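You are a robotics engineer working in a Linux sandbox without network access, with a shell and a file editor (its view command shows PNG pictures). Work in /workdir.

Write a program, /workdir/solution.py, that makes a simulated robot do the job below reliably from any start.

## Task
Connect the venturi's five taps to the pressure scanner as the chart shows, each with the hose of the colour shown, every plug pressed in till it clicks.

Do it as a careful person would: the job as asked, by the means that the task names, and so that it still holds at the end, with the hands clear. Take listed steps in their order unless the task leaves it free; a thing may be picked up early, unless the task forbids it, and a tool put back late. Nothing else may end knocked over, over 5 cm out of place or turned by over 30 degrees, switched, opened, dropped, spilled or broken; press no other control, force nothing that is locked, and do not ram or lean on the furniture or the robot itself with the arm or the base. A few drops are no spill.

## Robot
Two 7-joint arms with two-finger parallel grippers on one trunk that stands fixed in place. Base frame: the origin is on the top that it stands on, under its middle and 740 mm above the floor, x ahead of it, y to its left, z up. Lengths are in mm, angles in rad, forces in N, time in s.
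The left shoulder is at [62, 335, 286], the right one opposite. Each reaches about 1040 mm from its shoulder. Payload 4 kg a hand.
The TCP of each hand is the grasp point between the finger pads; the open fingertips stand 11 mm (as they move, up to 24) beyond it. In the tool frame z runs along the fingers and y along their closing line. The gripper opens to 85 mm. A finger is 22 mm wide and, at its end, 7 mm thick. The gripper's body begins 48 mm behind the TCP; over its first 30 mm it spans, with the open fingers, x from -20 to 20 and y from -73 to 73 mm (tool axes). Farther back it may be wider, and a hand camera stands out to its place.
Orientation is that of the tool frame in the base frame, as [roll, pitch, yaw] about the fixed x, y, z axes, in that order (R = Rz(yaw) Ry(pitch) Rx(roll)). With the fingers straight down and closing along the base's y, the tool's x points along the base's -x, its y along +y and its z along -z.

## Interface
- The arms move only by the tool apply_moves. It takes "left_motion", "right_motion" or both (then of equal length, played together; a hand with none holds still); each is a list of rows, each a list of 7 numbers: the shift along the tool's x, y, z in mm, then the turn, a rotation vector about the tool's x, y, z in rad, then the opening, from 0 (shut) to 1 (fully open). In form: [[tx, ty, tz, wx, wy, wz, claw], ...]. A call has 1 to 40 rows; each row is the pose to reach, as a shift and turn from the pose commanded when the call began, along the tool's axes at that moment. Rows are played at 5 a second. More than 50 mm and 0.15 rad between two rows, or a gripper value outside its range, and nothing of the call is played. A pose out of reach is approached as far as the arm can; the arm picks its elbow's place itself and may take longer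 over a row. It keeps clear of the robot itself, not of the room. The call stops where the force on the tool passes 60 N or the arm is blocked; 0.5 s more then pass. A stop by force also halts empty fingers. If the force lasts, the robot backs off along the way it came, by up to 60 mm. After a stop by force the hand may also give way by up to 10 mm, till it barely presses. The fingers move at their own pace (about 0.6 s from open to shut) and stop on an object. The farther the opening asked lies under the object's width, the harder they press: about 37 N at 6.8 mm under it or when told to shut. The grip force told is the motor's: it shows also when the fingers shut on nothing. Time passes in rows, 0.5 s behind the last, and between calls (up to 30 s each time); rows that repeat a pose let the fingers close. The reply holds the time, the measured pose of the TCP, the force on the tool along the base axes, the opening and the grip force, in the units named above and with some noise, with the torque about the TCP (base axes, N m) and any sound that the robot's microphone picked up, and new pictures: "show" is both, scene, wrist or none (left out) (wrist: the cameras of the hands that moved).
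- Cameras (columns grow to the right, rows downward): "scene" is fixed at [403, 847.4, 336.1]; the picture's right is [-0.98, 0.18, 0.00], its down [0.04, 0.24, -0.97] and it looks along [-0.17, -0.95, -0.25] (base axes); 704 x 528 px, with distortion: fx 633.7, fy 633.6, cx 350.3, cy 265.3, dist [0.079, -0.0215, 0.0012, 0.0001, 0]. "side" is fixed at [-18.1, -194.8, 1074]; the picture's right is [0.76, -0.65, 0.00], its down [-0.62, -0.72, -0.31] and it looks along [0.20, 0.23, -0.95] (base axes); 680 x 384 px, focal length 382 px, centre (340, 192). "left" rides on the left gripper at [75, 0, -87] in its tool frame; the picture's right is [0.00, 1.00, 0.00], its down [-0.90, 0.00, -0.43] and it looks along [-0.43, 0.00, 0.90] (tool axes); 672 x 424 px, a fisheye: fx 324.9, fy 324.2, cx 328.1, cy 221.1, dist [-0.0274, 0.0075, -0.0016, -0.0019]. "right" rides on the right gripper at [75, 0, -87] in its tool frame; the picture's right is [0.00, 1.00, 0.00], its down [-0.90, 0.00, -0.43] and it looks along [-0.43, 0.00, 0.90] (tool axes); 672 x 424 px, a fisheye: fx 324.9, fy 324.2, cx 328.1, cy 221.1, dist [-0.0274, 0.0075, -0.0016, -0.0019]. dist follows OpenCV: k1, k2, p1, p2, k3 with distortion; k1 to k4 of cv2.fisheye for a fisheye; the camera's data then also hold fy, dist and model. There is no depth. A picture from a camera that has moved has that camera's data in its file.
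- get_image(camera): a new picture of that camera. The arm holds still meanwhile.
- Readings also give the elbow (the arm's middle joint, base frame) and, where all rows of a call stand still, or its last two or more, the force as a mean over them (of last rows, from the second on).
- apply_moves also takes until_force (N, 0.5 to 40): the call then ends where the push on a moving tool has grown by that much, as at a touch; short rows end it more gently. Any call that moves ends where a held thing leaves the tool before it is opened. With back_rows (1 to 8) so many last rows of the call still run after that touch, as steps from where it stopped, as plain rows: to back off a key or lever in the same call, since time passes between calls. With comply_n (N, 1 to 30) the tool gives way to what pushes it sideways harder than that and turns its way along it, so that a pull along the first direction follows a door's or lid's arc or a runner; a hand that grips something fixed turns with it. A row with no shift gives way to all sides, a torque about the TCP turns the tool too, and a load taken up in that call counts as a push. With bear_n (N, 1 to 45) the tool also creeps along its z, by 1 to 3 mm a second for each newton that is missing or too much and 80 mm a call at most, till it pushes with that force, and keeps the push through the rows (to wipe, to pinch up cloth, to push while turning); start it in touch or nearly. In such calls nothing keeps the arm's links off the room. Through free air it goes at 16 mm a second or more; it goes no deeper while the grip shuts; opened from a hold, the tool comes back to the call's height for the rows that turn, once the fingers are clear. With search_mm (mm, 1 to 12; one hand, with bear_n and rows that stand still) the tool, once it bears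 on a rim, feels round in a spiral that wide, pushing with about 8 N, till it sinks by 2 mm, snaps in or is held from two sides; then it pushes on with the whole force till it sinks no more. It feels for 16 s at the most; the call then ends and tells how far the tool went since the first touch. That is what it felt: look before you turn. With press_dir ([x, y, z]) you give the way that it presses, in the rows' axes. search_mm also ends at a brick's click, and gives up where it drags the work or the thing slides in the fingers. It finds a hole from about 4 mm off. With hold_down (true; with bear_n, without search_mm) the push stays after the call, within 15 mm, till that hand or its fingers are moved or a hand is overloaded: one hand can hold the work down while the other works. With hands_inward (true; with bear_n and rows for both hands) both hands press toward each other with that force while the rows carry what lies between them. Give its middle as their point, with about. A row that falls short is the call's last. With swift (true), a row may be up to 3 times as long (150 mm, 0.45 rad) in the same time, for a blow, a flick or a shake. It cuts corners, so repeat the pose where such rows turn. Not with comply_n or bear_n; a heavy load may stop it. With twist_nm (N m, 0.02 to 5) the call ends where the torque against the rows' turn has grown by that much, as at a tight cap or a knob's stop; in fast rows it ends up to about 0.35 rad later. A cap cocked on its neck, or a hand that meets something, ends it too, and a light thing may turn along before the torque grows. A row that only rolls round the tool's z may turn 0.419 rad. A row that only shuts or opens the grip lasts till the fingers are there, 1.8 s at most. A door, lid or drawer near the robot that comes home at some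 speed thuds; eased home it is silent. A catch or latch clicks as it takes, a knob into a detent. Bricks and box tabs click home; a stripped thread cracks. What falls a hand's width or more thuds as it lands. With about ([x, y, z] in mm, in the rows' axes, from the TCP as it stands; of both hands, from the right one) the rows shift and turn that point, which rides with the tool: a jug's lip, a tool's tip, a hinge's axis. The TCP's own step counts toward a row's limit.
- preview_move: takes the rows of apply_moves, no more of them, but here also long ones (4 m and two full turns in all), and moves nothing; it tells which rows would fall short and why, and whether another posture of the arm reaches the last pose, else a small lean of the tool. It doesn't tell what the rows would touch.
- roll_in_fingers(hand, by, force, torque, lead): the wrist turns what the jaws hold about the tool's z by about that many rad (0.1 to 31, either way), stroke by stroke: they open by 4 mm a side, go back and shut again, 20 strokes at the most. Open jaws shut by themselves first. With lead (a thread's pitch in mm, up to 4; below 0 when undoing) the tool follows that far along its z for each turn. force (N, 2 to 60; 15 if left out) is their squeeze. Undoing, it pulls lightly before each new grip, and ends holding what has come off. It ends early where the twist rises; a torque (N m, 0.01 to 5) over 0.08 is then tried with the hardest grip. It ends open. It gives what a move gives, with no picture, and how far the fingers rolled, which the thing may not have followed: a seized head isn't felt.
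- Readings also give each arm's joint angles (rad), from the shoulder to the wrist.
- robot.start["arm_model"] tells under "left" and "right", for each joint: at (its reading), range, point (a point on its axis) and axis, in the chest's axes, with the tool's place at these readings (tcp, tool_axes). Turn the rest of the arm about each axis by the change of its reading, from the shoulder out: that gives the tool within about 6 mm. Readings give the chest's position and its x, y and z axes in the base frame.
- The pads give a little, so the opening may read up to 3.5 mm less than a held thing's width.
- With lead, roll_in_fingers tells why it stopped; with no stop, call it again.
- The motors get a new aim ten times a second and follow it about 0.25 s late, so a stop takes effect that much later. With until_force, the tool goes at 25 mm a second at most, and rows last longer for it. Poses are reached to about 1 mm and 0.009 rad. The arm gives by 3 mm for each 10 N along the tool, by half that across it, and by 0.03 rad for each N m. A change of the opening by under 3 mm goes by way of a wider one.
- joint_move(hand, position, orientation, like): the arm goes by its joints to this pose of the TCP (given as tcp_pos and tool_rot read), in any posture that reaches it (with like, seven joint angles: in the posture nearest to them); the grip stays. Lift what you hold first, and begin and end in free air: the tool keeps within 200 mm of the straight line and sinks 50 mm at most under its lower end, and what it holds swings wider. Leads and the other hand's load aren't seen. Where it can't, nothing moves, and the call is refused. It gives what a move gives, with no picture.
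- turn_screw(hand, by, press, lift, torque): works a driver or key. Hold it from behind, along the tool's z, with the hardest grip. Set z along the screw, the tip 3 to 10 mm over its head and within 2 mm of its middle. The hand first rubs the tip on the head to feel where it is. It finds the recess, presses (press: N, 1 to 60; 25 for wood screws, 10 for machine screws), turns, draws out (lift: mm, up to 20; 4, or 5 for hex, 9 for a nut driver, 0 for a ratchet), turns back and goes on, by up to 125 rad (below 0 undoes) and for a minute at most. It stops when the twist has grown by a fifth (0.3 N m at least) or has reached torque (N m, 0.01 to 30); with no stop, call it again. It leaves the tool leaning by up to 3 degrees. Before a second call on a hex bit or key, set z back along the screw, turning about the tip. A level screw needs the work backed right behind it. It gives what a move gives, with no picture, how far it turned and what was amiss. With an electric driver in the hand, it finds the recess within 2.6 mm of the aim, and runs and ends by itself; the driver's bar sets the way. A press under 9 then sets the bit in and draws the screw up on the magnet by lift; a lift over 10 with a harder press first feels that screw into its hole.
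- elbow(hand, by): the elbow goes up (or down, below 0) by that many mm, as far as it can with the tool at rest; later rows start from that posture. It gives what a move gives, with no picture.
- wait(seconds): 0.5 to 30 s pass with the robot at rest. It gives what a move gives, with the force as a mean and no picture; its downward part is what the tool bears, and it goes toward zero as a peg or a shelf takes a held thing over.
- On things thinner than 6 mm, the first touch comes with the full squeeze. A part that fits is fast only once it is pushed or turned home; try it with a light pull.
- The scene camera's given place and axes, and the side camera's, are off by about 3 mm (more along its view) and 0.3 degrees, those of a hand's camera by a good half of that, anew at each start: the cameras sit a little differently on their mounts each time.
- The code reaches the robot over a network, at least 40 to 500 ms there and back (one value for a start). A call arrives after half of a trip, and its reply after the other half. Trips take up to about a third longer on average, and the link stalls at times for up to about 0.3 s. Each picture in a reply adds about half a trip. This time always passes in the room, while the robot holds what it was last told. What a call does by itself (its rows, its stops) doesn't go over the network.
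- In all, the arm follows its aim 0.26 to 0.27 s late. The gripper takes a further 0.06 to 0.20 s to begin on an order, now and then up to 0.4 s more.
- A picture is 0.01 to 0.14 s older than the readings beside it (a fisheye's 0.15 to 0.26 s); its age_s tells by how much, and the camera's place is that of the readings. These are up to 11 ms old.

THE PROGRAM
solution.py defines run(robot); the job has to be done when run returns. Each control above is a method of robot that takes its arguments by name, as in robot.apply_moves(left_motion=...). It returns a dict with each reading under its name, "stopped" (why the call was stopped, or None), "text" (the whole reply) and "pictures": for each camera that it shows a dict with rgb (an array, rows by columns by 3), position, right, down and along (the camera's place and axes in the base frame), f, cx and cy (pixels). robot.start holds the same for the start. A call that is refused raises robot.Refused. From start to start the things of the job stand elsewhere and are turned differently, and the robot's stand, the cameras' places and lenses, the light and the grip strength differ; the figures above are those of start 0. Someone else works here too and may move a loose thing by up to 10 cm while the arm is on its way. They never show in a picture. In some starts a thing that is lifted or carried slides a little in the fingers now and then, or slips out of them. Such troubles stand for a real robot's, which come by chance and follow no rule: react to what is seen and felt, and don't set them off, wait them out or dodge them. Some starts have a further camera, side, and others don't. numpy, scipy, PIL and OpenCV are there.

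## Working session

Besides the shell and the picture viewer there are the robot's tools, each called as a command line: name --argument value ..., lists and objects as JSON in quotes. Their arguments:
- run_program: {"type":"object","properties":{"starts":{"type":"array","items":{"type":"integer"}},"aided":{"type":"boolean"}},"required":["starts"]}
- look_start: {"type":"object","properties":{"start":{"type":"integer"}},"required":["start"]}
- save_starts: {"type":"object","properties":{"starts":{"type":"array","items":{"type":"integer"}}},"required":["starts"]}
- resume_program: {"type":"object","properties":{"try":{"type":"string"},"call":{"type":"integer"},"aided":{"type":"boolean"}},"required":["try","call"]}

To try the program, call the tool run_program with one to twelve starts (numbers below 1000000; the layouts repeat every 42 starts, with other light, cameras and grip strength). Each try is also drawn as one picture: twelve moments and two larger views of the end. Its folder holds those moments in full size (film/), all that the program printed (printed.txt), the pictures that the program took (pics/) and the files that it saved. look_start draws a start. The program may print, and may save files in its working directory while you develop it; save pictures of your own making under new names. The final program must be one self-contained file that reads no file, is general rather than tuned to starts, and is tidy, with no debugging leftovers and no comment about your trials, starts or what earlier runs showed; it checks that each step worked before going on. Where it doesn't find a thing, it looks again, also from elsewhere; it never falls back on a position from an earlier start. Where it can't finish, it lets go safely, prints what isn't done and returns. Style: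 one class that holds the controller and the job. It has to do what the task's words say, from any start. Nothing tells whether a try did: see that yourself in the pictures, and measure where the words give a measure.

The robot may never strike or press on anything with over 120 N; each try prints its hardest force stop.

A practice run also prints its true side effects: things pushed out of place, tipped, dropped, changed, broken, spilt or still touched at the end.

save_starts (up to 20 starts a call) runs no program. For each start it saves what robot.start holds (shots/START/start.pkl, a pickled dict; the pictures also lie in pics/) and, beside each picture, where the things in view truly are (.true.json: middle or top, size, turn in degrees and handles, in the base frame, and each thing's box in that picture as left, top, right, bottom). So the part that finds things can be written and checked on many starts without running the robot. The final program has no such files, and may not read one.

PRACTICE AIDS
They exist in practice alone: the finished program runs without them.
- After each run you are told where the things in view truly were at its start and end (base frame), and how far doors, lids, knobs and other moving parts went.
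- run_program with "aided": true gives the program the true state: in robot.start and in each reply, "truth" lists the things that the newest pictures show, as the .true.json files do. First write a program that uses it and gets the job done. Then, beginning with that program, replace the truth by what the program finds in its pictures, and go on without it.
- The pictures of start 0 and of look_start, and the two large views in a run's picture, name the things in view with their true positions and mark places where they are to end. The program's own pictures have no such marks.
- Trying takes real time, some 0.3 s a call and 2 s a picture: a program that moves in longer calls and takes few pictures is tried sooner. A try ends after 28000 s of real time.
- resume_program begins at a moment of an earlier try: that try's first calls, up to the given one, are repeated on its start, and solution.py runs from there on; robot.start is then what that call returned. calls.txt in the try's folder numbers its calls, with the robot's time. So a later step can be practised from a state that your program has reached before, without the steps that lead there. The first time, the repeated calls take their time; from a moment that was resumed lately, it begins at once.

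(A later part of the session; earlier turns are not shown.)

```bash
cd /workdir && ls && tail -20 tmp/m0/log.txt; wc -l src/*.py devtail.py
```

```text
__pycache__
base.py
brief.sh
build.sh
dev.py
devtail.py
e1.py
e2.py
e3.py
e4.py
e5.py
mock.py
mont.py
pics
runs
shots
show.py
solution.py
src
start0
t1.py
t2.py
t3.py
t4.py
t5.py
t6.py
tmp
#35 46s joint l [389.9 418.4 317.9] F[ 0. -0.  0.] w85.0   
#36 49s joint l [422.  290.4 264.5] F[ 0. -0.  0.] w85.0   
#37 52s joint l [394.5 129.5 214.4] F[ 0. -0.  0.] w85.0   
#38 54s joint l [271.4 -25.5 167.4] F[ 0. -0.  0.] w85.0   
#40 54s apply l [271.4 -25.5  87.4] F[ 0. -0.  0.] w85.0   
#42 54s apply l [271.4 -25.5  52.4] F[ 0. -0.  0.] w38.0   
#43 54s apply l [271.4 -25.5  27.4] F[ 0. -0.  0.] w38.0 {'until_force': 8}  
#44 54s apply l [271.4 -25.5  27.4] F[ 0. -0.  0.] w16.0   
#46 54s apply l [271.4 -25.5 307.4] F[ 0. -0.  0.] w16.0   
>> take_other_end [red left]
  = plan_meeting [red left] -> {cost=0.42 socket={left:[205.  270.   50.7] right:[325.  215.   49.2]} lean={left:0.00 right:0.00} yaw=312.00 spot=[400. -90. 180.]} (0.1s)
Traceback (most recent call last):
  File "/workdir/t5.py", line 24, in <module>
    j.run()
    ~~~~~^^
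  File "<string>", line 1418, in run
  File "<string>", line 1373, in connect
  File "<string>", line 1457, in g
  File "<string>", line 1268, in take_other_end
NameError: name 'HANGING_FLOOR' is not defined
  108 src/a_head.py
  113 src/b_kin.py
   72 src/c_cam.py
  140 src/d_rig.py
   74 src/e_grip.py
  218 src/f_see.py
  209 src/m_ctl.py
  171 src/n_plan.py
  321 src/o_job.py
   71 devtail.py
 1497 total
```

```bash
cd /workdir && cat src/a_head.py src/b_kin.py src/c_cam.py src/m_ctl.py
```

```text
"""Connects the venturi's five taps to the pressure scanner as the hose chart shows."""
import itertools
from types import SimpleNamespace as Record

import cv2
import numpy as np
from scipy import ndimage
from scipy.optimize import least_squares, linear_sum_assignment
from scipy.sparse.csgraph import dijkstra
from scipy.spatial.transform import Rotation

HANDS = ("left", "right")
OTHER = {"left": "right", "right": "left"}
COLOURS = ("red", "yellow", "green", "blue", "white")
UP = np.array([0.0, 0.0, 1.0])


# ---------------------------------------------------------------- geometry

def unit(v):
    v = np.asarray(v, float)
    return v / (np.linalg.norm(v, axis=-1, keepdims=True) + 1e-12)


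def length(v):
    return np.linalg.norm(v, axis=-1)


def dot(a, b):
    return np.sum(a * b, axis=-1)


def across(v, axis):
    """The part of v that is square to a unit axis."""
    return v - axis * dot(v, axis)[..., None]


def angle(a, b):
    return np.degrees(np.arccos(np.clip(dot(unit(a), unit(b)), -1, 1)))


def heading(degrees):
    a = np.radians(degrees)
    return np.stack([np.cos(a), np.sin(a), np.zeros_like(a)], -1)


def frame(z, x):
    """Axes (as columns) with this z and an x as near as can be to the given one."""
    z = unit(z)
    x = unit(across(np.asarray(x, float), z))
    z = np.broadcast_to(z, x.shape)
    return np.stack([x, np.cross(z, x), z], -1)


def turn(vector):
    vector = np.asarray(vector, float)
    return Rotation.from_rotvec(vector.reshape(-1, 3)).as_matrix().reshape(vector.shape + (3,))


def turn_vector(axes):
    return Rotation.from_matrix(axes).as_rotvec()


def apply(axes, v):
    return (axes @ np.asarray(v, float)[..., None])[..., 0]


def inverse(axes):
    return np.swapaxes(axes, -1, -2)


def beads(a, b, radius, count):
    """Spheres (x, y, z, r) in a line."""
    return np.c_[np.linspace(a, b, count), np.full(count, radius)]


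def box_distance(points, box):
    centre, axes, half = box
    d = np.abs((points - centre) @ axes) - half
    return length(np.maximum(d, 0)) + np.minimum(d.max(-1), 0)


def sphere_gaps(a, b):
    """For each sphere of a (..., 4), the gap to the nearest of the spheres b (n, 4)."""
    p, q = a[..., :3], b[:, :3]
    square = dot(p, p)[..., None] + dot(q, q) - 2 * p @ q.T
    return (np.sqrt(np.maximum(square, 0)) - b[:, 3]).min(-1) - a[..., 3]


def shortfall(value, wanted):
    """0 where the value is as large as wanted, 1 where it is nil."""
    return np.maximum(1 - np.asarray(value) / wanted, 0) ** 2


def between(a, b, share):
    """The pose part of the way from pose a to pose b."""
    return a[0] + share * (b[0] - a[0]), a[1] @ turn(share * turn_vector(inverse(a[1]) @ b[1]))


def bearing(v):
    return np.degrees(np.arctan2(v[..., 1], v[..., 0]))


def cheapest_of_each(kinds, costs):
    """The index of the cheapest entry of each kind, the cheapest first."""
    order = np.argsort(costs)
    return order[np.sort(np.unique(kinds[order], return_index=True)[1])]


# ---------------------------------------------------------------- the robot's body

MAST = np.vstack([beads([0, 0, 10], [0, 0, 40], 57, 2), beads([60, 0, 102], [-80, 0, 108], 34, 6),
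                  beads([5, 0, 130], [-160, 0, 740], 26, 22), beads([-155, 0, 780], [-120, 0, 900], 35, 3),
                  [[-90, 0, 1020, 120]]])


def arm_from_model(model, chest, chest_axes):
    """The arm's joint axes and tool with all joints at zero, in the base frame."""
    point = np.array(model["point"]) @ chest_axes + chest
    axis = unit(np.array(model["axis"]) @ chest_axes)
    tcp = np.array(model["tcp"]) @ chest_axes + chest
    tool = (np.array(model["tool_axes"]) @ chest_axes).T
    for j, reading in enumerate(model["at"]):
        back = turn(-axis[j] * reading)
        point[j + 1:] = (point[j + 1:] - point[j]) @ back.T + point[j]
        axis[j + 1:] = axis[j + 1:] @ back.T
        tcp, tool = back @ (tcp - point[j]) + point[j], back @ tool
    limits = np.array(model["range"])
    shoulder = np.r_[point[0, :2], point[1, 2]]
    return Record(point=point, axis=axis, tcp=tcp, tool=frame(tool[:, 2], tool[:, 0]),
                  low=limits[:, 0], high=limits[:, 1], sign=np.sign(axis[:, 1] + axis[:, 2]), shoulder=shoulder,
                  cross=np.cross(np.eye(3), axis[:, None]), links=np.diff([*point[1::2, 2], tcp[2]]),
                  column=np.vstack([beads(shoulder * [1, 1, 0], shoulder, 50, 9), [*shoulder, 62]]))


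def forward(arm, q):
    """Tool place, tool axes, joint points and joint axes for postures q (n, 7)."""
    axes = np.broadcast_to(np.eye(3), (len(q), 3, 3))
    place = np.broadcast_to(arm.point[0], (len(q), 3))
    ahead = np.diff(np.vstack([arm.point, arm.tcp]), axis=0)
    points, directions = [], []
    for j, k in enumerate(arm.cross):
        points.append(place)
        directions.append(axes @ arm.axis[j])
        a = q[:, j, None, None]
        axes = axes @ (np.eye(3) + np.sin(a) * k + (1 - np.cos(a)) * (k @ k))
        place = place + axes @ ahead[j]
    return place, axes @ arm.tool, np.stack(points, 1), np.stack(directions, 1)


def follow(arm, q, place, axes, rounds=2):
    """The postures next to q that bring the tool to nearby poses, and by how much (mm) they miss."""
    for k in range(rounds + 1):
        p, r, points, directions = forward(arm, q)
        twist = np.cross(inverse(r), inverse(np.broadcast_to(axes, r.shape))).sum(1) / 2
        error = np.concatenate([(place - p) / 300, twist], 1)
        if k == rounds:
            return q, 300 * length(error)
        jacobian = np.concatenate([np.cross(directions, p[:, None] - points) / 300, directions], 2)
        step = jacobian @ np.linalg.solve(inverse(jacobian) @ jacobian + 1e-4 * np.eye(6), error[..., None])
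        q = q + np.clip(step[..., 0], -0.5, 0.5)


def postures(arm, place, axes, swivels=(-50, -25, 0, 25, 50)):
    """Elbow-up postures for tool poses (n, 3), (n, 3, 3): the postures and the pose that each belongs to."""
    def zyz(r, side):
        return np.stack([np.arctan2(side * r[:, 1, 2], side * r[:, 0, 2]), side * np.arccos(np.clip(r[:, 2, 2], -1, 1)),
                         np.arctan2(side * r[:, 2, 1], -side * r[:, 2, 0])], 1)

    upper, lower, hand = arm.links
    reach = place - hand * axes[:, :, 2] - arm.shoulder
    bend = np.arccos(np.clip((dot(reach, reach) - upper ** 2 - lower ** 2) / (2 * upper * lower), -1, 1))
    owner = np.repeat(np.flatnonzero((bend > 0.3) & (bend < arm.high[3])), len(swivels))
    if not len(owner):
        return np.zeros((0, 7)), owner
    line, bend = unit(reach[owner]), bend[owner, None]
    elbow = apply(turn(line * np.radians(np.resize(swivels, len(owner)))[:, None]), UP)
    y = np.array([0.0, 1.0, 0.0])
    shoulder = frame(line, -elbow) @ turn(-y * np.arctan2(lower * np.sin(bend), upper + lower * np.cos(bend)))
    wrist = inverse(shoulder @ turn(y * bend)) @ axes[owner] @ arm.tool.T
    q = np.vstack([np.c_[zyz(shoulder, a), bend, zyz(wrist, b)] for a in (1, -1) for b in (1, -1)]) * arm.sign
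    owner = np.tile(owner, 4)
    q, miss = follow(arm, q, place[owner], axes[owner])
    good = (miss < 2) & (joint_room(arm, q) > 0.03)
    return q[good], owner[good]


def joint_room(arm, q):
    return np.minimum(q - arm.low, arm.high - q).min(-1)


def finger_reach(width):
    """How far the fingertips stand beyond the TCP at this opening."""
    return 24 - 13 * ((width - 10) / 75) ** 2


def hand_spheres(place, axes, width):
    """Spheres round the gripper, its camera and the wrist; the first twelve are the finger pads."""
    h, tip = width / 2, finger_reach(width)
    fourfold = [(7.5, h + 3.5, tip - 3.5, 4), (7, h + 4, tip - 14, 5), (7, h + 4, tip - 26, 5.5),
                (11, h + 8, tip - 46, 9), (5, h + 26, tip - 43, 10), (10, h / 2 + 12, -42, 11)]
    twofold = [(0, h / 2 + 44, -38, 14), (0, 57, -62, 15), (0, 46, -80, 15), (0, 18, -68, 21),
               (-50, 10, -85, 14), (-50, 10, -115, 14), (62, 28, -140, 22)]
    single = [(80, 0, -97, 22), (52, 0, -115, 16), (62, 0, -145, 25), (0, 0, -112, 40), (0, 0, -150, 41),
              (0, 0, -190, 42), (0, 0, -230, 43), (0, 0, -270, 47), (0, 0, -310, 56)]
    local = np.array([(x * i, y * j, z, r) for x, y, z, r in fourfold for i in (1, -1) for j in (1, -1)]
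                     + [(x, y * j, z, r) for x, y, z, r in twofold for j in (1, -1)] + single, float)
    centres = local[:, :3] @ inverse(axes) + place[..., None, :]
    return np.concatenate([centres, np.broadcast_to(local[:, 3:], centres.shape[:-1] + (1,))], -1)


def arm_spheres(arm, q, width):
    """Spheres round the hand, then eight round the forearm and nine round the upper arm, for postures q."""
    place, axes, points, _ = forward(arm, q)
    shoulder, elbow, wrist = points[:, 1], points[:, 3], points[:, 5]
    centres = np.concatenate([np.linspace(wrist, elbow, 9, axis=1)[:, 1:],
                              np.linspace(elbow, shoulder, 11, axis=1)[:, 1:-1]], 1)
    radii = np.array([50, 44, 42, 42, 44, 46, 54, 62, 56, 48, 46, 46, 46, 46, 48, 50, 56.0])
    links = np.concatenate([centres, np.broadcast_to(radii[:, None], centres.shape[:-1] + (1,))], -1)
    return np.concatenate([hand_spheres(place, axes, width), links], 1)


# ---------------------------------------------------------------- the hand cameras

CAMERA_PLACE = np.array([75.0, 0.0, -87.0])
CAMERA_AXES = frame([-0.43, 0.0, 0.903], [0.0, 1.0, 0.0])
AIM_AXES = frame([-0.26, 0.0, 0.966], [0.0, 1.0, 0.0])  # through the middle of what the fingers leave free


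def lens(view, theta):
    t = theta ** 2
    return 1 + t * (view.dist[0] + t * (view.dist[1] + t * (view.dist[2] + t * view.dist[3])))


def project(view, points):
    local = (points - view.place) @ view.axes
    off = length(local[..., :2]) + 1e-9
    theta = np.minimum(np.arctan2(off, local[..., 2]), 1.4)
    return local[..., :2] * (theta * lens(view, theta) / off)[..., None] * view.focal + view.centre


def rays(view, pixels):
    m = (np.asarray(pixels, float) - view.centre) / view.focal
    off = theta = length(m) + 1e-9
    for _ in range(6):
        theta = off / lens(view, theta)
    return np.concatenate([m * (np.sin(theta) / off)[..., None], np.cos(theta)[..., None]], -1) @ view.axes.T


def sample(image, pixels):
    """The image's values at pixel positions (..., 2); zero outside it."""
    flat = pixels.reshape(-1, 2).astype(np.float32)
    grid = np.pad(flat, ((0, -len(flat) % 1024), (0, 0))).reshape(-1, 1024, 2)
    values = cv2.remap(image, grid, None, cv2.INTER_LINEAR)
    return values.reshape((-1,) + image.shape[2:])[:len(flat)].reshape(pixels.shape[:-1] + image.shape[2:])


def level_grid(xs, ys, z):
    x, y = np.meshgrid(xs, ys, indexing="ij")
    return np.stack([x, y, np.full(x.shape, z)], -1).astype(float)


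def camera_poses(eye, target, ups):
    """Tool poses that put the camera at eye, looking at target, with the picture's top toward each of ups."""
    along = unit(np.subtract(target, eye))
    axes = frame(along, np.cross(along, ups)) @ AIM_AXES.T
    return eye - axes @ CAMERA_PLACE, axes


def remount(view, error):
    """The view with its camera shifted and turned on its mount (along its own axes) from the given pose."""
    place, axes = view.given
    return Record(**{**vars(view), "place": place + axes @ error[:3], "axes": axes @ turn(error[3:])})


def make_view(picture, hand, error, white, tools, other_arm):
    """A picture with its camera and a mask of the pixels that the robot doesn't hide."""
    place, axes, _ = tools[hand]
    given = place + axes @ CAMERA_PLACE, axes @ CAMERA_AXES
    view = remount(Record(hand=hand, rgb=(picture["rgb"] / white).astype(np.float32), given=given, tools=tools,
                          dist=picture["dist"], focal=np.array([picture["f"], picture["fy"]]),
                          centre=np.array([picture["cx"], picture["cy"]])), error)
    mask = np.zeros(view.rgb.shape[:2], np.uint8)
    for *centre, radius in np.vstack([hand_spheres(*tools[hand])[:32], other_arm]):
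        distance = length(centre - view.place)
        if angle(centre - view.place, view.axes[:, 2]) < 75:
            size = view.focal[0] * np.arcsin(min(radius / distance, 1))
            cv2.circle(mask, project(view, np.array(centre)).astype(int).tolist(), int(size + 3), 1, -1)
    rows, columns = np.indices(mask.shape)
    inside = np.hypot(columns - view.centre[0], rows - view.centre[1]) < 1.03 * view.focal[0]
    view.open = ((mask == 0) & inside).astype(np.float32)
    return view


# ---------------------------------------------------------------- the controller and the job

TRAVEL_FLOOR = 160.0
WRIST_BEND = 0.25  # a move by the joints must not end with the wrist straighter than this


class HoseJob:
    def __init__(self, robot):
        self.robot = robot
        self.reading = robot.start
        chest, chest_axes = np.array(robot.start["chest position"]), np.array(robot.start["chest axes"])
        self.arms = {h: arm_from_model(robot.start["arm_model"][h], chest, chest_axes) for h in HANDS}
        self.claw = {h: 1.0 for h in HANDS}
        self.mount_error = {h: np.zeros(6) for h in HANDS}
        self.held = {h: None for h in HANDS}
        self.latched = 0
        self.random = np.random.default_rng(0)
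        self.boxes = [chart_box(np.array([380.0, 200.0, 0.0]), 0.0, 400)]
        self.white = {h: np.ones(3) for h in HANDS}
        self.aim = {h: self.pose(h) for h in HANDS}
        self.sockets = {}
        self.done = []
        self.misses = []
        self.setbacks = 0
        self.rig_box = self.meeting = None

    # ------------------------------------------------ readings

    def call(self, name, **arguments):
        self.reading = getattr(self.robot, name)(**arguments)
        self.listen(self.reading)
        return self.reading["stopped"]

    def listen(self, reply):
        """Counts the plugs that are latched: one snaps as it goes in and pops as it comes out."""
        for line in reply["text"].splitlines():
            if line.startswith("heard"):
                self.latched += line.count("snap") - line.count("pop")

    def pose(self, hand):
        return (np.array(self.reading[hand + "_tcp_pos"], float),
                Rotation.from_euler("xyz", self.reading[hand + "_tool_rot"]).as_matrix())

    def joints(self, hand):
        return np.array([self.reading[hand + "_joint angles"]], float)

    def width(self, hand):
        return float(np.clip(self.reading[hand + "_grip_width"], 0, 85))

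    def look(self, hand):
        """A new picture of a hand's camera, with the camera's pose corrected for its mount."""
        reply = self.robot.get_image(camera=hand)
        self.listen(reply)
        return make_view(reply["pictures"][hand], hand, self.mount_error[hand], self.white[hand],
                         {h: (*self.pose(h), self.width(h)) for h in HANDS}, self.body(OTHER[hand]))

    # ------------------------------------------------ clearance

    def body(self, hand):
        return np.vstack([arm_spheres(self.arms[hand], self.joints(hand), self.width(hand))[0],
                          self.arms[hand].column])

    def room_gaps(self, spheres):
        """Gaps from spheres to the bench's fixtures, the mast and the bounds of the work space."""
        centres = spheres[..., :3]
        nearest = (np.array([520.0, 760.0]) - np.abs(centres[..., :2] - [220.0, 0.0])).min(-1)
        for box in self.boxes:
            nearest = np.minimum(nearest, box_distance(centres, box))
        return np.minimum(nearest - spheres[..., 3], sphere_gaps(spheres, MAST))

    def clearance(self, hand, q, width, other=None):
        """For postures q, the least gap to the room and to the robot itself (other: the other arm's spheres)."""
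        arm = self.arms[hand]
        spheres = arm_spheres(arm, q, width)
        other = self.arms[OTHER[hand]].column if other is None else other
        front, upper = spheres[:, :-20:2, None], spheres[:, None, -9:]
        own = (length(front[..., :3] - upper[..., :3]) - front[..., 3] - upper[..., 3]).min((1, 2))
        robot = np.minimum(sphere_gaps(spheres[:, :-9], arm.column).min(1), sphere_gaps(spheres, other).min(1))
        return np.minimum(self.room_gaps(spheres[:, 12:]).min(1), np.minimum(own, robot) - 15)

    # ------------------------------------------------ motion

    def play(self, paths, **options):
        """One call of rows through lists of poses. Keeps track of the commanded poses; tells why it stopped."""
        motions = {}
        for hand, path in paths.items():
            place, axes = self.aim[hand]
            motions[hand + "_motion"] = [np.r_[(p - place) @ axes, turn_vector(axes.T @ r), self.claw[hand]].tolist()
                                         for p, r in path]
        stopped = self.call("apply_moves", **motions, **options)
        for hand, path in paths.items():
            short = "out of reach" in self.reading["text"] or length(path[-1][0] - self.pose(hand)[0]) > 10
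            stopped = stopped or short and "fell short"
            self.aim[hand] = self.pose(hand) if stopped or "bear_n" in options else path[-1]
        return stopped

    def glide(self, goals, step=25.0, **options):
        """Moves one hand or both in straight lines to their goal poses; tells whether they got there."""
        count = max(max(length(p - self.aim[h][0]) / step, length(turn_vector(self.aim[h][1].T @ r)) / 0.09)
                    for h, (p, r) in goals.items())
        shares = np.r_[np.linspace(0, 1, int(count) + 2)[1:], 1]
        paths = {h: [between(self.aim[h], goals[h], s) for s in shares] for h in goals}
        return not any(self.play({h: paths[h][i:i + 40] for h in paths}, **options) for i in range(0, len(shares), 40))

    def shift(self, hand, by, **options):
        place, axes = self.aim[hand]
        return self.glide({hand: (place + by, axes)}, **options)

    def grip(self, hand, width):
        self.claw[hand] = width / 85
        self.play({hand: [self.aim[hand]] * 3})

    def route(self, hand, goals, costs, floor):
        """A clear way through joint space to one of the goal postures: its corners and that goal's index."""
        arm, other, width = self.arms[hand], self.body(OTHER[hand]), self.width(hand)
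        start, arches = self.joints(hand), [arch_spheres(*self.sockets[c]) for c in self.done]
        if self.held[OTHER[hand]]:
            other = np.vstack([other, hanging_spheres(*self.pose(OTHER[hand]), self.held[OTHER[hand]]) - [0, 0, 0, 25]])

        def slack(q):
            place, axes, points, _ = forward(arm, q)
            spheres = hand_spheres(place, axes, width)
            terms = [self.clearance(hand, q, width, other) - 20, (spheres[..., 2] - spheres[..., 3]).min(1) - floor,
                     points[:, 3, 2] - 380, (70 if self.held[hand] else 100) - angle(axes[:, :, 2], -UP)]
            if self.held[hand]:
                hose = hanging_spheres(place, axes, self.held[hand])
                terms += [sphere_gaps(hose, np.vstack([other, arm.column, *arches])).min(1), self.room_gaps(hose).min(1)]
            return np.stack(terms, 1)

        n = 120
        places = self.random.uniform([200, -330, floor + 60], [520, 330, max(floor + 200, 480)], (n, 3))
        tools = frame(self.random.normal(0, 0.45, (n, 3)) * [1, 1, 0] - UP, heading(self.random.uniform(0, 360, n)))
        stops = postures(arm, places + [0, 0.35 * arm.shoulder[1], 0], tools, (0,))[0]
        near = np.vstack([start, goals[np.argsort(costs)[:3]]]).repeat(25, 0)
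        stops = np.vstack([stops, np.clip(near + self.random.normal(0, 0.3, near.shape), arm.low + 0.1, arm.high - 0.1)])
        nodes = np.vstack([start, goals, stops[(slack(stops).min(1) > 5) & (np.abs(stops[:, 5]) > WRIST_BEND)]])
        allowed = np.minimum(slack(nodes) - 3, 0)
        weights = length((nodes[:, None] - nodes) * [1.3, 1.3, 1, 1, 0.7, 0.7, 0.5]) + 0.4
        checked = set()
        for _ in range(1500):
            far, before = dijkstra(weights, indices=0, return_predecessors=True)
            way = [1 + int(np.argmin(far[1:1 + len(goals)] + costs))]
            if not np.isfinite(far[way[0]]):
                break
            while way[0]:
                way.insert(0, before[way[0]])
            for a, b in set(zip(way, way[1:])) - checked:
                line = np.linspace(nodes[a], nodes[b], int(weights[a, b] / 0.06))
                if (slack(line) < np.minimum(allowed[a], allowed[b])).any():
                    weights[a, b] = weights[b, a] = np.inf
                checked.add((a, b))
            if np.isfinite(weights[way[:-1], way[1:]]).all():
                return nodes[way], way[-1] - 1
        raise RuntimeError(f"no clear way for the {hand} arm")

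    def travel(self, hand, goals, costs=None, floor=TRAVEL_FLOOR):
        """Takes the arm by its joints to the best of the goal postures, above the floor."""
        costs = np.zeros(len(goals)) if costs is None else np.array(costs, float)
        if not len(goals):
            raise RuntimeError(f"out of the {hand} arm's reach")
        for stride in (1.1, 0.7, 1.5, 0.5):
            best = np.argsort(costs + 0.3 * length(goals - self.joints(hand)))[:40]
            corners, chosen = self.route(hand, goals[best], costs[best], floor)
            steps = np.vstack([np.linspace(a, b, int(np.abs(b - a).max() / stride) + 2)[1:]
                               for a, b in zip(corners, corners[1:])])
            straight = np.append(np.abs(steps[:-1, 5]) < WRIST_BEND, False)
            steps[straight, 5] = np.copysign(WRIST_BEND, steps[straight, 5])
            if all(self.swing(hand, q) for q in steps):
                return
            costs[best[chosen]] += 3
        raise RuntimeError(f"the {hand} arm refuses to go there")

    def swing(self, hand, q):
        """One move by the joints to a posture; tells whether the robot accepted it."""
        place, axes = (part[0] for part in forward(self.arms[hand], q[None])[:2])
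        try:
            stopped = self.call("joint_move", hand=hand, position=place.tolist(), like=q.tolist(),
                                orientation=Rotation.from_matrix(axes).as_euler("xyz").tolist())
        except self.robot.Refused:
            return False
        self.aim[hand] = self.pose(hand) if stopped else (place, axes)
        if stopped:
            raise RuntimeError(f"the {hand} arm was stopped on its way")
        return True

    def view_from(self, hand, eye, target, top=None):
        """Takes a picture of the target from as near to eye as the arm can, the picture's top toward a heading."""
        n = 240
        offsets = self.random.normal(0, 1, (n, 3)) * [1, 1, 0.4] * np.linspace(0, 90, n)[:, None]
        tops = self.random.uniform(0, 360, n)
        q, owner = postures(self.arms[hand], *camera_poses(eye + offsets, target, heading(tops)), (-30, 0, 30))
        costs = length(offsets)[owner] / 25 + 4 * shortfall(joint_room(self.arms[hand], q), 0.4)
        if top is not None:
            costs += (angle(heading(tops[owner]), heading(top)) / 25) ** 2
        spheres = arm_spheres(self.arms[hand], q, self.width(hand))
        clear = ((self.clearance(hand, q, self.width(hand), self.body(OTHER[hand])) > 25)
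                 & ((spheres[..., 2] - spheres[..., 3]).min(1) > TRAVEL_FLOOR))
        self.travel(hand, q[clear], costs[clear])
        self.call("wait", seconds=0.5)
        return self.look(hand)

    def park(self, hand):
        """Takes an empty hand out of the other's way, to its own side."""
        arm = self.arms[hand]
        places = np.tile([330.0, 1.55 * arm.shoulder[1], 380.0], (12, 1))
        if length(self.pose(hand)[0] - places[0]) > 20:
            q, _ = postures(arm, places, frame(-UP, heading(np.arange(0, 360, 30.0))), (0,))
            self.travel(hand, q, 4 * shortfall(joint_room(arm, q), 0.4))
```

```bash
cd /workdir && cat src/o_job.py
```

```text
    # ------------------------------------------------ getting to know the bench

    def raise_hands(self):
        for back in (np.inf, 420):
            self.glide({h: (np.array([min(p[0], back), p[1], 400]), r) for h, (p, r) in self.aim.items()})

    def survey_chart(self):
        """Reads the chart; gives {colour: (tap, port)}."""
        for x, y, z in ((330, 170, 450), (350, 260, 470), (300, 90, 470), (260, 190, 520), (400, 190, 500)):
            chart = read_chart(self.view_from("left", np.array([x, y, z]), [x + 210, y, 110], 0))
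            if chart:
                self.boxes = [chart_box(*chart[:2])]
                return chart[2]
        raise RuntimeError("the chart could not be read")

    def survey_rig(self):
        """Finds the taps and the ports, and checks the hand cameras' mounts and colours against them."""
        overviews, rows = [], None
        for eye in ((290, 190, 430), (220, 90, 400), (330, 280, 400)):
            if rows is None:
                overviews.append(self.view_from("left", np.array(eye), [290, 170, 0]))
                rows = find_rows(overviews)
        if rows is None:
            raise RuntimeError("the venturi and the scanner were not found")
        middle, views = rows[:, :3].mean(0), overviews
        for eyes in (((0, 130, 0), (-30, -110, 180)), ((-120, 20, 0), (40, -40, 90)), ((-90, 120, 0), (-90, -120, 0))):
            for hand, side in zip(HANDS, (1, -1)):
                self.park(OTHER[hand])
                views += [self.view_from(hand, middle + [x, side * y, 250], middle, top) for x, y, top in eyes]
            rows, errors, agreed = adjust_rows(views, rows)
            if np.sort(agreed.reshape(2, 5))[:, 1].min() >= 3:
                break
        else:
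            raise RuntimeError("the sockets could not be measured")
        self.mount_error = errors
        taps, ports = (row_points(*row) for row in rows)
        self.white = {h: scanner_white([v for v in views if v.hand == h], ports) for h in HANDS}
        axes = frame(UP, ports[2] - taps[2])
        self.boxes += [(taps[2] - 25 * UP, axes, np.array([25.0, 180.0, 28.0])),
                       (ports[2] - 25 * UP, axes, np.array([42.0, 150.0, 25.0]))]
        self.rig_box = middle * [1, 1, 0], axes, np.array([110.0, 190.0, 50.0])
        return taps, ports

    # ------------------------------------------------ picking a hose up

    def holds(self, hand):
        """Whether the hand still has a plug between its fingers."""
        if not 13 < self.width(hand) < 18.5:
            self.held[hand] = None
        return self.held[hand] is not None

    def find_hose(self, colour):
        """Looks over the bench till a plug of the hose is found that can be taken; gives the plan for that."""
        lookouts = [("right", 290, -170), ("right", 400, -110), ("right", 220, -60), ("right", 330, -320),
                    ("left", 250, 130), ("left", 250, 330)]
        stuck = self.latched > 2 * len(self.done)
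        plans = []
        for hand, x, y in lookouts[::-1] if stuck else lookouts:
            self.park(OTHER[hand])
            view = self.view_from(hand, np.array([x, y, 440]), [x, y, 0])
            plugs = (standing_plugs(view, colour, self.sockets[colour]) if stuck else []) or lying_plugs(view, colour)
            for plug in plugs:
                plug.opening, plug.cost = finger_room(view, plug)
                plug.cost += 30 * shortfall(plug.score, 0.75) + 4 * sum(length(plug.centre - p) < 25 for p in self.misses)
            plans += filter(None, [self.plan_pick(plugs)])
            if plans and min(p.costs.min() for p in plans) < 5 * len(plans) + 5 * (len(plugs) == 2):
                break
        if not plans:
            raise RuntimeError("no plug was found that a hand can take")
        return min(plans, key=lambda p: p.costs.min())

    def grasp(self, colour, plan):
        """Shuts the planned hand on a plug that lies on the bench or stands in its socket."""
        hand, plug, opening = plan.hand, plan.plug, plan.plug.opening
        self.park(OTHER[hand])
        self.travel(hand, plan.above, plan.costs)
        for height in (60, 25):
            if is_lying(plug):
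                view = self.look(hand)
                plug = plug_near(view, colour, plug)
                if plug is None:
                    raise RuntimeError("the plug is no longer where it was")
                opening = finger_room(view, plug)[0]
            self.claw[hand] = opening / 85 if height == 25 else 1.0
            place, axes = holding_pose(plug.centre, plug.axis, plan.lean, plan.grip)
            if not self.glide({hand: (place + height * UP, axes)}):
                raise RuntimeError("the hand did not get to the plug")
        self.glide({hand: (place, axes)}, step=4.0, until_force=8)
        if length(self.pose(hand)[0] - place) < 4:
            self.grip(hand, 0)
            self.held[hand] = held_plug(self.look(hand), colour, into_tool(plug, self.pose(hand)))
        if not self.holds(hand):
            self.grip(hand, opening)
            self.shift(hand, 60 * UP, step=12.0)
            raise RuntimeError("the fingers missed the plug")

    def pick(self, colour):
        """Takes one plug of the hose and lifts the hose clear of the bench."""
        plan = self.find_hose(colour)
        self.misses.append(plan.plug.centre)
        self.grasp(colour, plan)
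        self.misses.pop()
        if not self.shift(plan.hand, 280 * UP, step=15.0):
            raise RuntimeError("the hose did not come up with the hand")

    def set_down(self, hand):
        """Lays the hose that hangs from a hand on the free part of the bench."""
        places = np.tile([380.0, -180.0, 330.0], (12, 1))
        q, pose = postures(self.arms[hand], places, frame(-UP, heading(np.arange(-90, 90, 15.0))), (0,))
        low = places[pose] - [60, 0, 280], forward(self.arms[hand], q)[1]
        cost = self.rehearse(hand, q, low, 3)[1]
        self.park(OTHER[hand])
        self.travel(hand, q[np.isfinite(cost)], cost[np.isfinite(cost)], floor=HANGING_FLOOR)
        self.shift(hand, np.array([-60, 0, -280]), step=12.0, until_force=6)
        self.held[hand] = None
        self.grip(hand, 40)
        self.withdraw()

    # ------------------------------------------------ taking the other end

    def measure_grip(self, colour, hand):
        if not self.holds(hand):
            raise RuntimeError(f"the plug slipped out of the {hand} hand")
        self.held[hand] = held_plug(self.look(hand), colour, self.held[hand]) or self.held[hand]

    def let_go(self, hand):
        """Opens one of two hands that hold a hose, so that it hangs from the other."""
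        keeper = OTHER[hand]
        (place, axes), (kept, kept_axes) = self.aim[hand], self.aim[keeper]
        away = unit((place - kept) * [1, 1, 0])
        if kept[2] < 300:
            self.glide({keeper: (np.r_[kept[:2], 300], kept_axes), hand: (np.r_[(place + 30 * away)[:2], 330], axes)})
        self.held[hand] = None
        self.grip(hand, 85)
        self.shift(hand, 50 * away - 50 * axes[:, 2])

    def watch_hanging(self, colour, taker, guess, reach):
        """The hanging plug, once it has stopped swinging."""
        holder, steps = OTHER[taker], [50, -100]
        for _ in range(8):
            if not self.holds(holder):
                raise RuntimeError(f"the plug slipped out of the {holder} hand")
            plug = hanging_plug(self.look(taker), colour, guess, reach)
            if plug and length(plug.centre - guess.centre) < 0.15 * reach:
                return plug
            if plug:
                guess = plug
                self.call("wait", seconds=0.5)
            elif steps and reach > 50:
                self.shift(taker, steps.pop(0) * self.aim[taker][1][:, 1])
            else:
                raise RuntimeError("the hanging plug was not found")
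        return guess

    def take_other_end(self, colour, holder):
        """Brings the hands together, and the free one takes the hanging plug."""
        taker, grip = OTHER[holder], planned_grip(AIR_SLANT, False)
        self.measure_grip(colour, holder)
        self.meeting = meeting = self.plan_meeting(colour, holder)
        if self.clearance(holder, meeting.start[holder], 20.0, self.body(taker)) < 100:
            self.park(taker)
        self.travel(holder, meeting.start[holder], floor=HANGING_FLOOR)
        self.travel(taker, meeting.start[taker])
        plug = self.watch_hanging(colour, taker, Record(centre=meeting.spot, axis=-UP), 110)
        self.shift(holder, meeting.spot - plug.centre, step=8.0)
        plug.centre = meeting.spot
        for distance, reach in ((45, 40), (0, 25), (0, 15)):
            plug = self.watch_hanging(colour, taker, plug, reach)
            pose = holding_pose(plug.centre, across(plug.axis, heading(meeting.yaw + 90)), heading(meeting.yaw), grip)
            if not self.glide({taker: standoff(pose, distance)}, step=15.0):
                raise RuntimeError("the hand did not get to the hanging plug")
        self.grip(taker, 0)
        self.held[taker] = held_plug(self.look(taker), colour, grip)
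        if not self.holds(taker):
            self.grip(taker, 85)
            self.glide({taker: standoff(self.aim[taker], 90)})
            raise RuntimeError("the fingers missed the hanging plug")

    # ------------------------------------------------ plugging in

    def over_socket(self, hand, height):
        """The pose that holds the hand's plug this far above its seat."""
        centre = self.meeting.socket[hand] + (BODY_HALF + height) * UP
        return holding_pose(centre, -UP, heading(self.meeting.lean[hand]), self.held[hand])

    def height_of(self, hand):
        """How far the hand's plug is above its seat."""
        return out_of_tool(self.held[hand], self.pose(hand)).centre[2] - BODY_HALF - self.meeting.socket[hand][2]

    def check_grip(self, colour, hand):
        self.measure_grip(colour, hand)
        if not grip_is_good(self.held[hand]):
            raise RuntimeError(f"the plug has moved in the {hand} hand")

    def press_in(self, colour, hand):
        """Presses the hand's plug into its socket till it clicks."""
        for attempt in range(3):
            if attempt:
                self.glide({hand: self.over_socket(hand, 25)}, step=8.0)
            self.check_grip(colour, hand)
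            place, axes = self.over_socket(hand, 16)
            lean, latched = heading(self.meeting.lean[hand]), self.latched
            if not self.glide({hand: (place + (0, -1.5, 1.5)[attempt] * lean, axes)}, step=5.0):
                raise RuntimeError(f"the {hand} hand did not get over its socket")
            self.shift(hand, -22 * UP, step=1.2, until_force=6)
            if self.height_of(hand) > 5 and self.holds(hand):
                self.play({hand: [self.aim[hand]] * 10}, bear_n=16, search_mm=4, press_dir=(-UP @ axes).tolist())
            if self.height_of(hand) < 7 and self.latched <= latched and self.holds(hand):
                self.shift(hand, -10 * UP, step=0.8, until_force=14)
            if self.latched > latched:
                return
        self.held[hand].jammed = True
        raise RuntimeError(f"the plug in the {hand} hand did not click")

    def leave_plugs(self, hands):
        """Opens the hands on their seated plugs and draws the fingers out from under the hose."""
        goals = {}
        for hand in hands:
            self.held[hand], self.claw[hand] = None, 30 / 85
            place, axes = self.aim[hand]
            places = place + 60 * UP - np.outer([45, 25, 10], unit(axes[:, 2] * [1, 1, 0]))
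            cost = self.rehearse(hand, self.joints(hand).repeat(3, 0), (places, axes), 2)[1]
            goals[hand] = places[np.argmin(np.minimum(cost, [30, 20, 10]) + [0, 1, 2])], axes
        self.play({h: [self.aim[h]] * 3 for h in hands})
        self.glide(goals, step=12.0)
        self.withdraw()

    def plug_in(self, colour):
        """Carries both plugs to their sockets and presses them in; a plug that is held badly is let go instead."""
        worst = min(self.meeting.socket, key=lambda h: bool(grip_is_good(self.held[h])))
        leans = grip_is_good(self.held[worst]) and self.plan_carry(self.meeting)
        if not leans:
            self.let_go(worst)
            return
        self.meeting.lean = leans
        for height in (CARRY_HEIGHT - BODY_HALF - SOCKET_HEIGHT, 30):
            if not self.glide({h: self.over_socket(h, height) for h in HANDS}, step=18.0):
                raise RuntimeError("the hands were stopped on their way to the sockets")
        for hand in HANDS:
            self.press_in(colour, hand)
        self.done.append(colour)
        self.leave_plugs(HANDS)

    def withdraw(self):
        """Raises both hands clear of the hoses, then opens those that are empty."""
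        rise = max([0] + [380 - self.aim[h][0][2] for h in HANDS if self.holds(h)])
        goals = {h: (p + UP * (rise if self.held[h] else 250 - p[2]), r) for h, (p, r) in self.aim.items()}
        goals = {h: goal for h, goal in goals.items() if goal[0][2] > self.aim[h][0][2]}
        if goals:
            self.glide(goals, step=20.0)
        shut = [h for h in HANDS if not self.holds(h) and self.claw[h] < 1]
        if shut:
            self.claw.update(dict.fromkeys(shut, 1.0))
            self.play({h: [self.aim[h]] for h in shut})

    # ------------------------------------------------ the whole job

    def connect(self, colour):
        """Works on one hose, from whatever state it is in, till it is connected."""
        self.setbacks, self.misses = 0, []
        for _ in range(18):
            holders = [h for h in HANDS if self.holds(h)]
            try:
                if not holders:
                    self.pick(colour)
                elif len(holders) == 1:
                    self.take_other_end(colour, *holders)
                else:
                    self.plug_in(colour)
            except (RuntimeError, self.robot.Refused) as trouble:
                print(f"{colour} hose: {trouble}")
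                self.setbacks += 1
                self.withdraw()
            if colour in self.done or self.setbacks > 5:
                break
        self.empty_hands()

    def empty_hands(self):
        if all(map(self.holds, HANDS)):
            self.let_go("left")
        for hand in filter(self.holds, HANDS):
            self.set_down(hand)

    def inspect(self):
        """Looks at the sockets from three sides; a hose with a socket that is seen empty is not done."""
        middle = self.rig_box[0] + SOCKET_HEIGHT * UP
        self.park("right")
        views = [self.view_from("left", middle + eye, middle) for eye in ([0, -190, 300], [-120, 0, 320], [0, 190, 300])]
        self.done = [c for c in self.done
                     if all(sum(socket_pixel(v, s) is not None for v in views) < 2 for s in self.sockets[c])]

    def press_again(self):
        """Presses on the plugs in turn, the newest first, till one that came loose has clicked again."""
        for colour in self.done[::-1]:
            for socket in self.sockets[colour]:
                plug = Record(centre=socket + BODY_HALF * UP, axis=-UP, opening=32.0, cost=0.0)
                plan = self.latched < 2 * len(self.done) and self.plan_pick([plug])
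                if plan:
                    self.grasp(colour, plan)
                    self.shift(plan.hand, -16 * UP, step=0.8, until_force=14)
                    self.leave_plugs([plan.hand])

    def run(self):
        self.raise_hands()
        chart = self.survey_chart()
        taps, ports = self.survey_rig()
        self.sockets = {c: (taps[tap], ports[port]) for c, (tap, port) in chart.items()}
        order = self.choose_order()
        for _ in range(3):
            for colour in order:
                if colour not in self.done:
                    self.connect(colour)
            self.inspect()
            self.press_again()
            if len(self.done) == len(COLOURS):
                break


def run(robot):
    HoseJob(robot).run()
```

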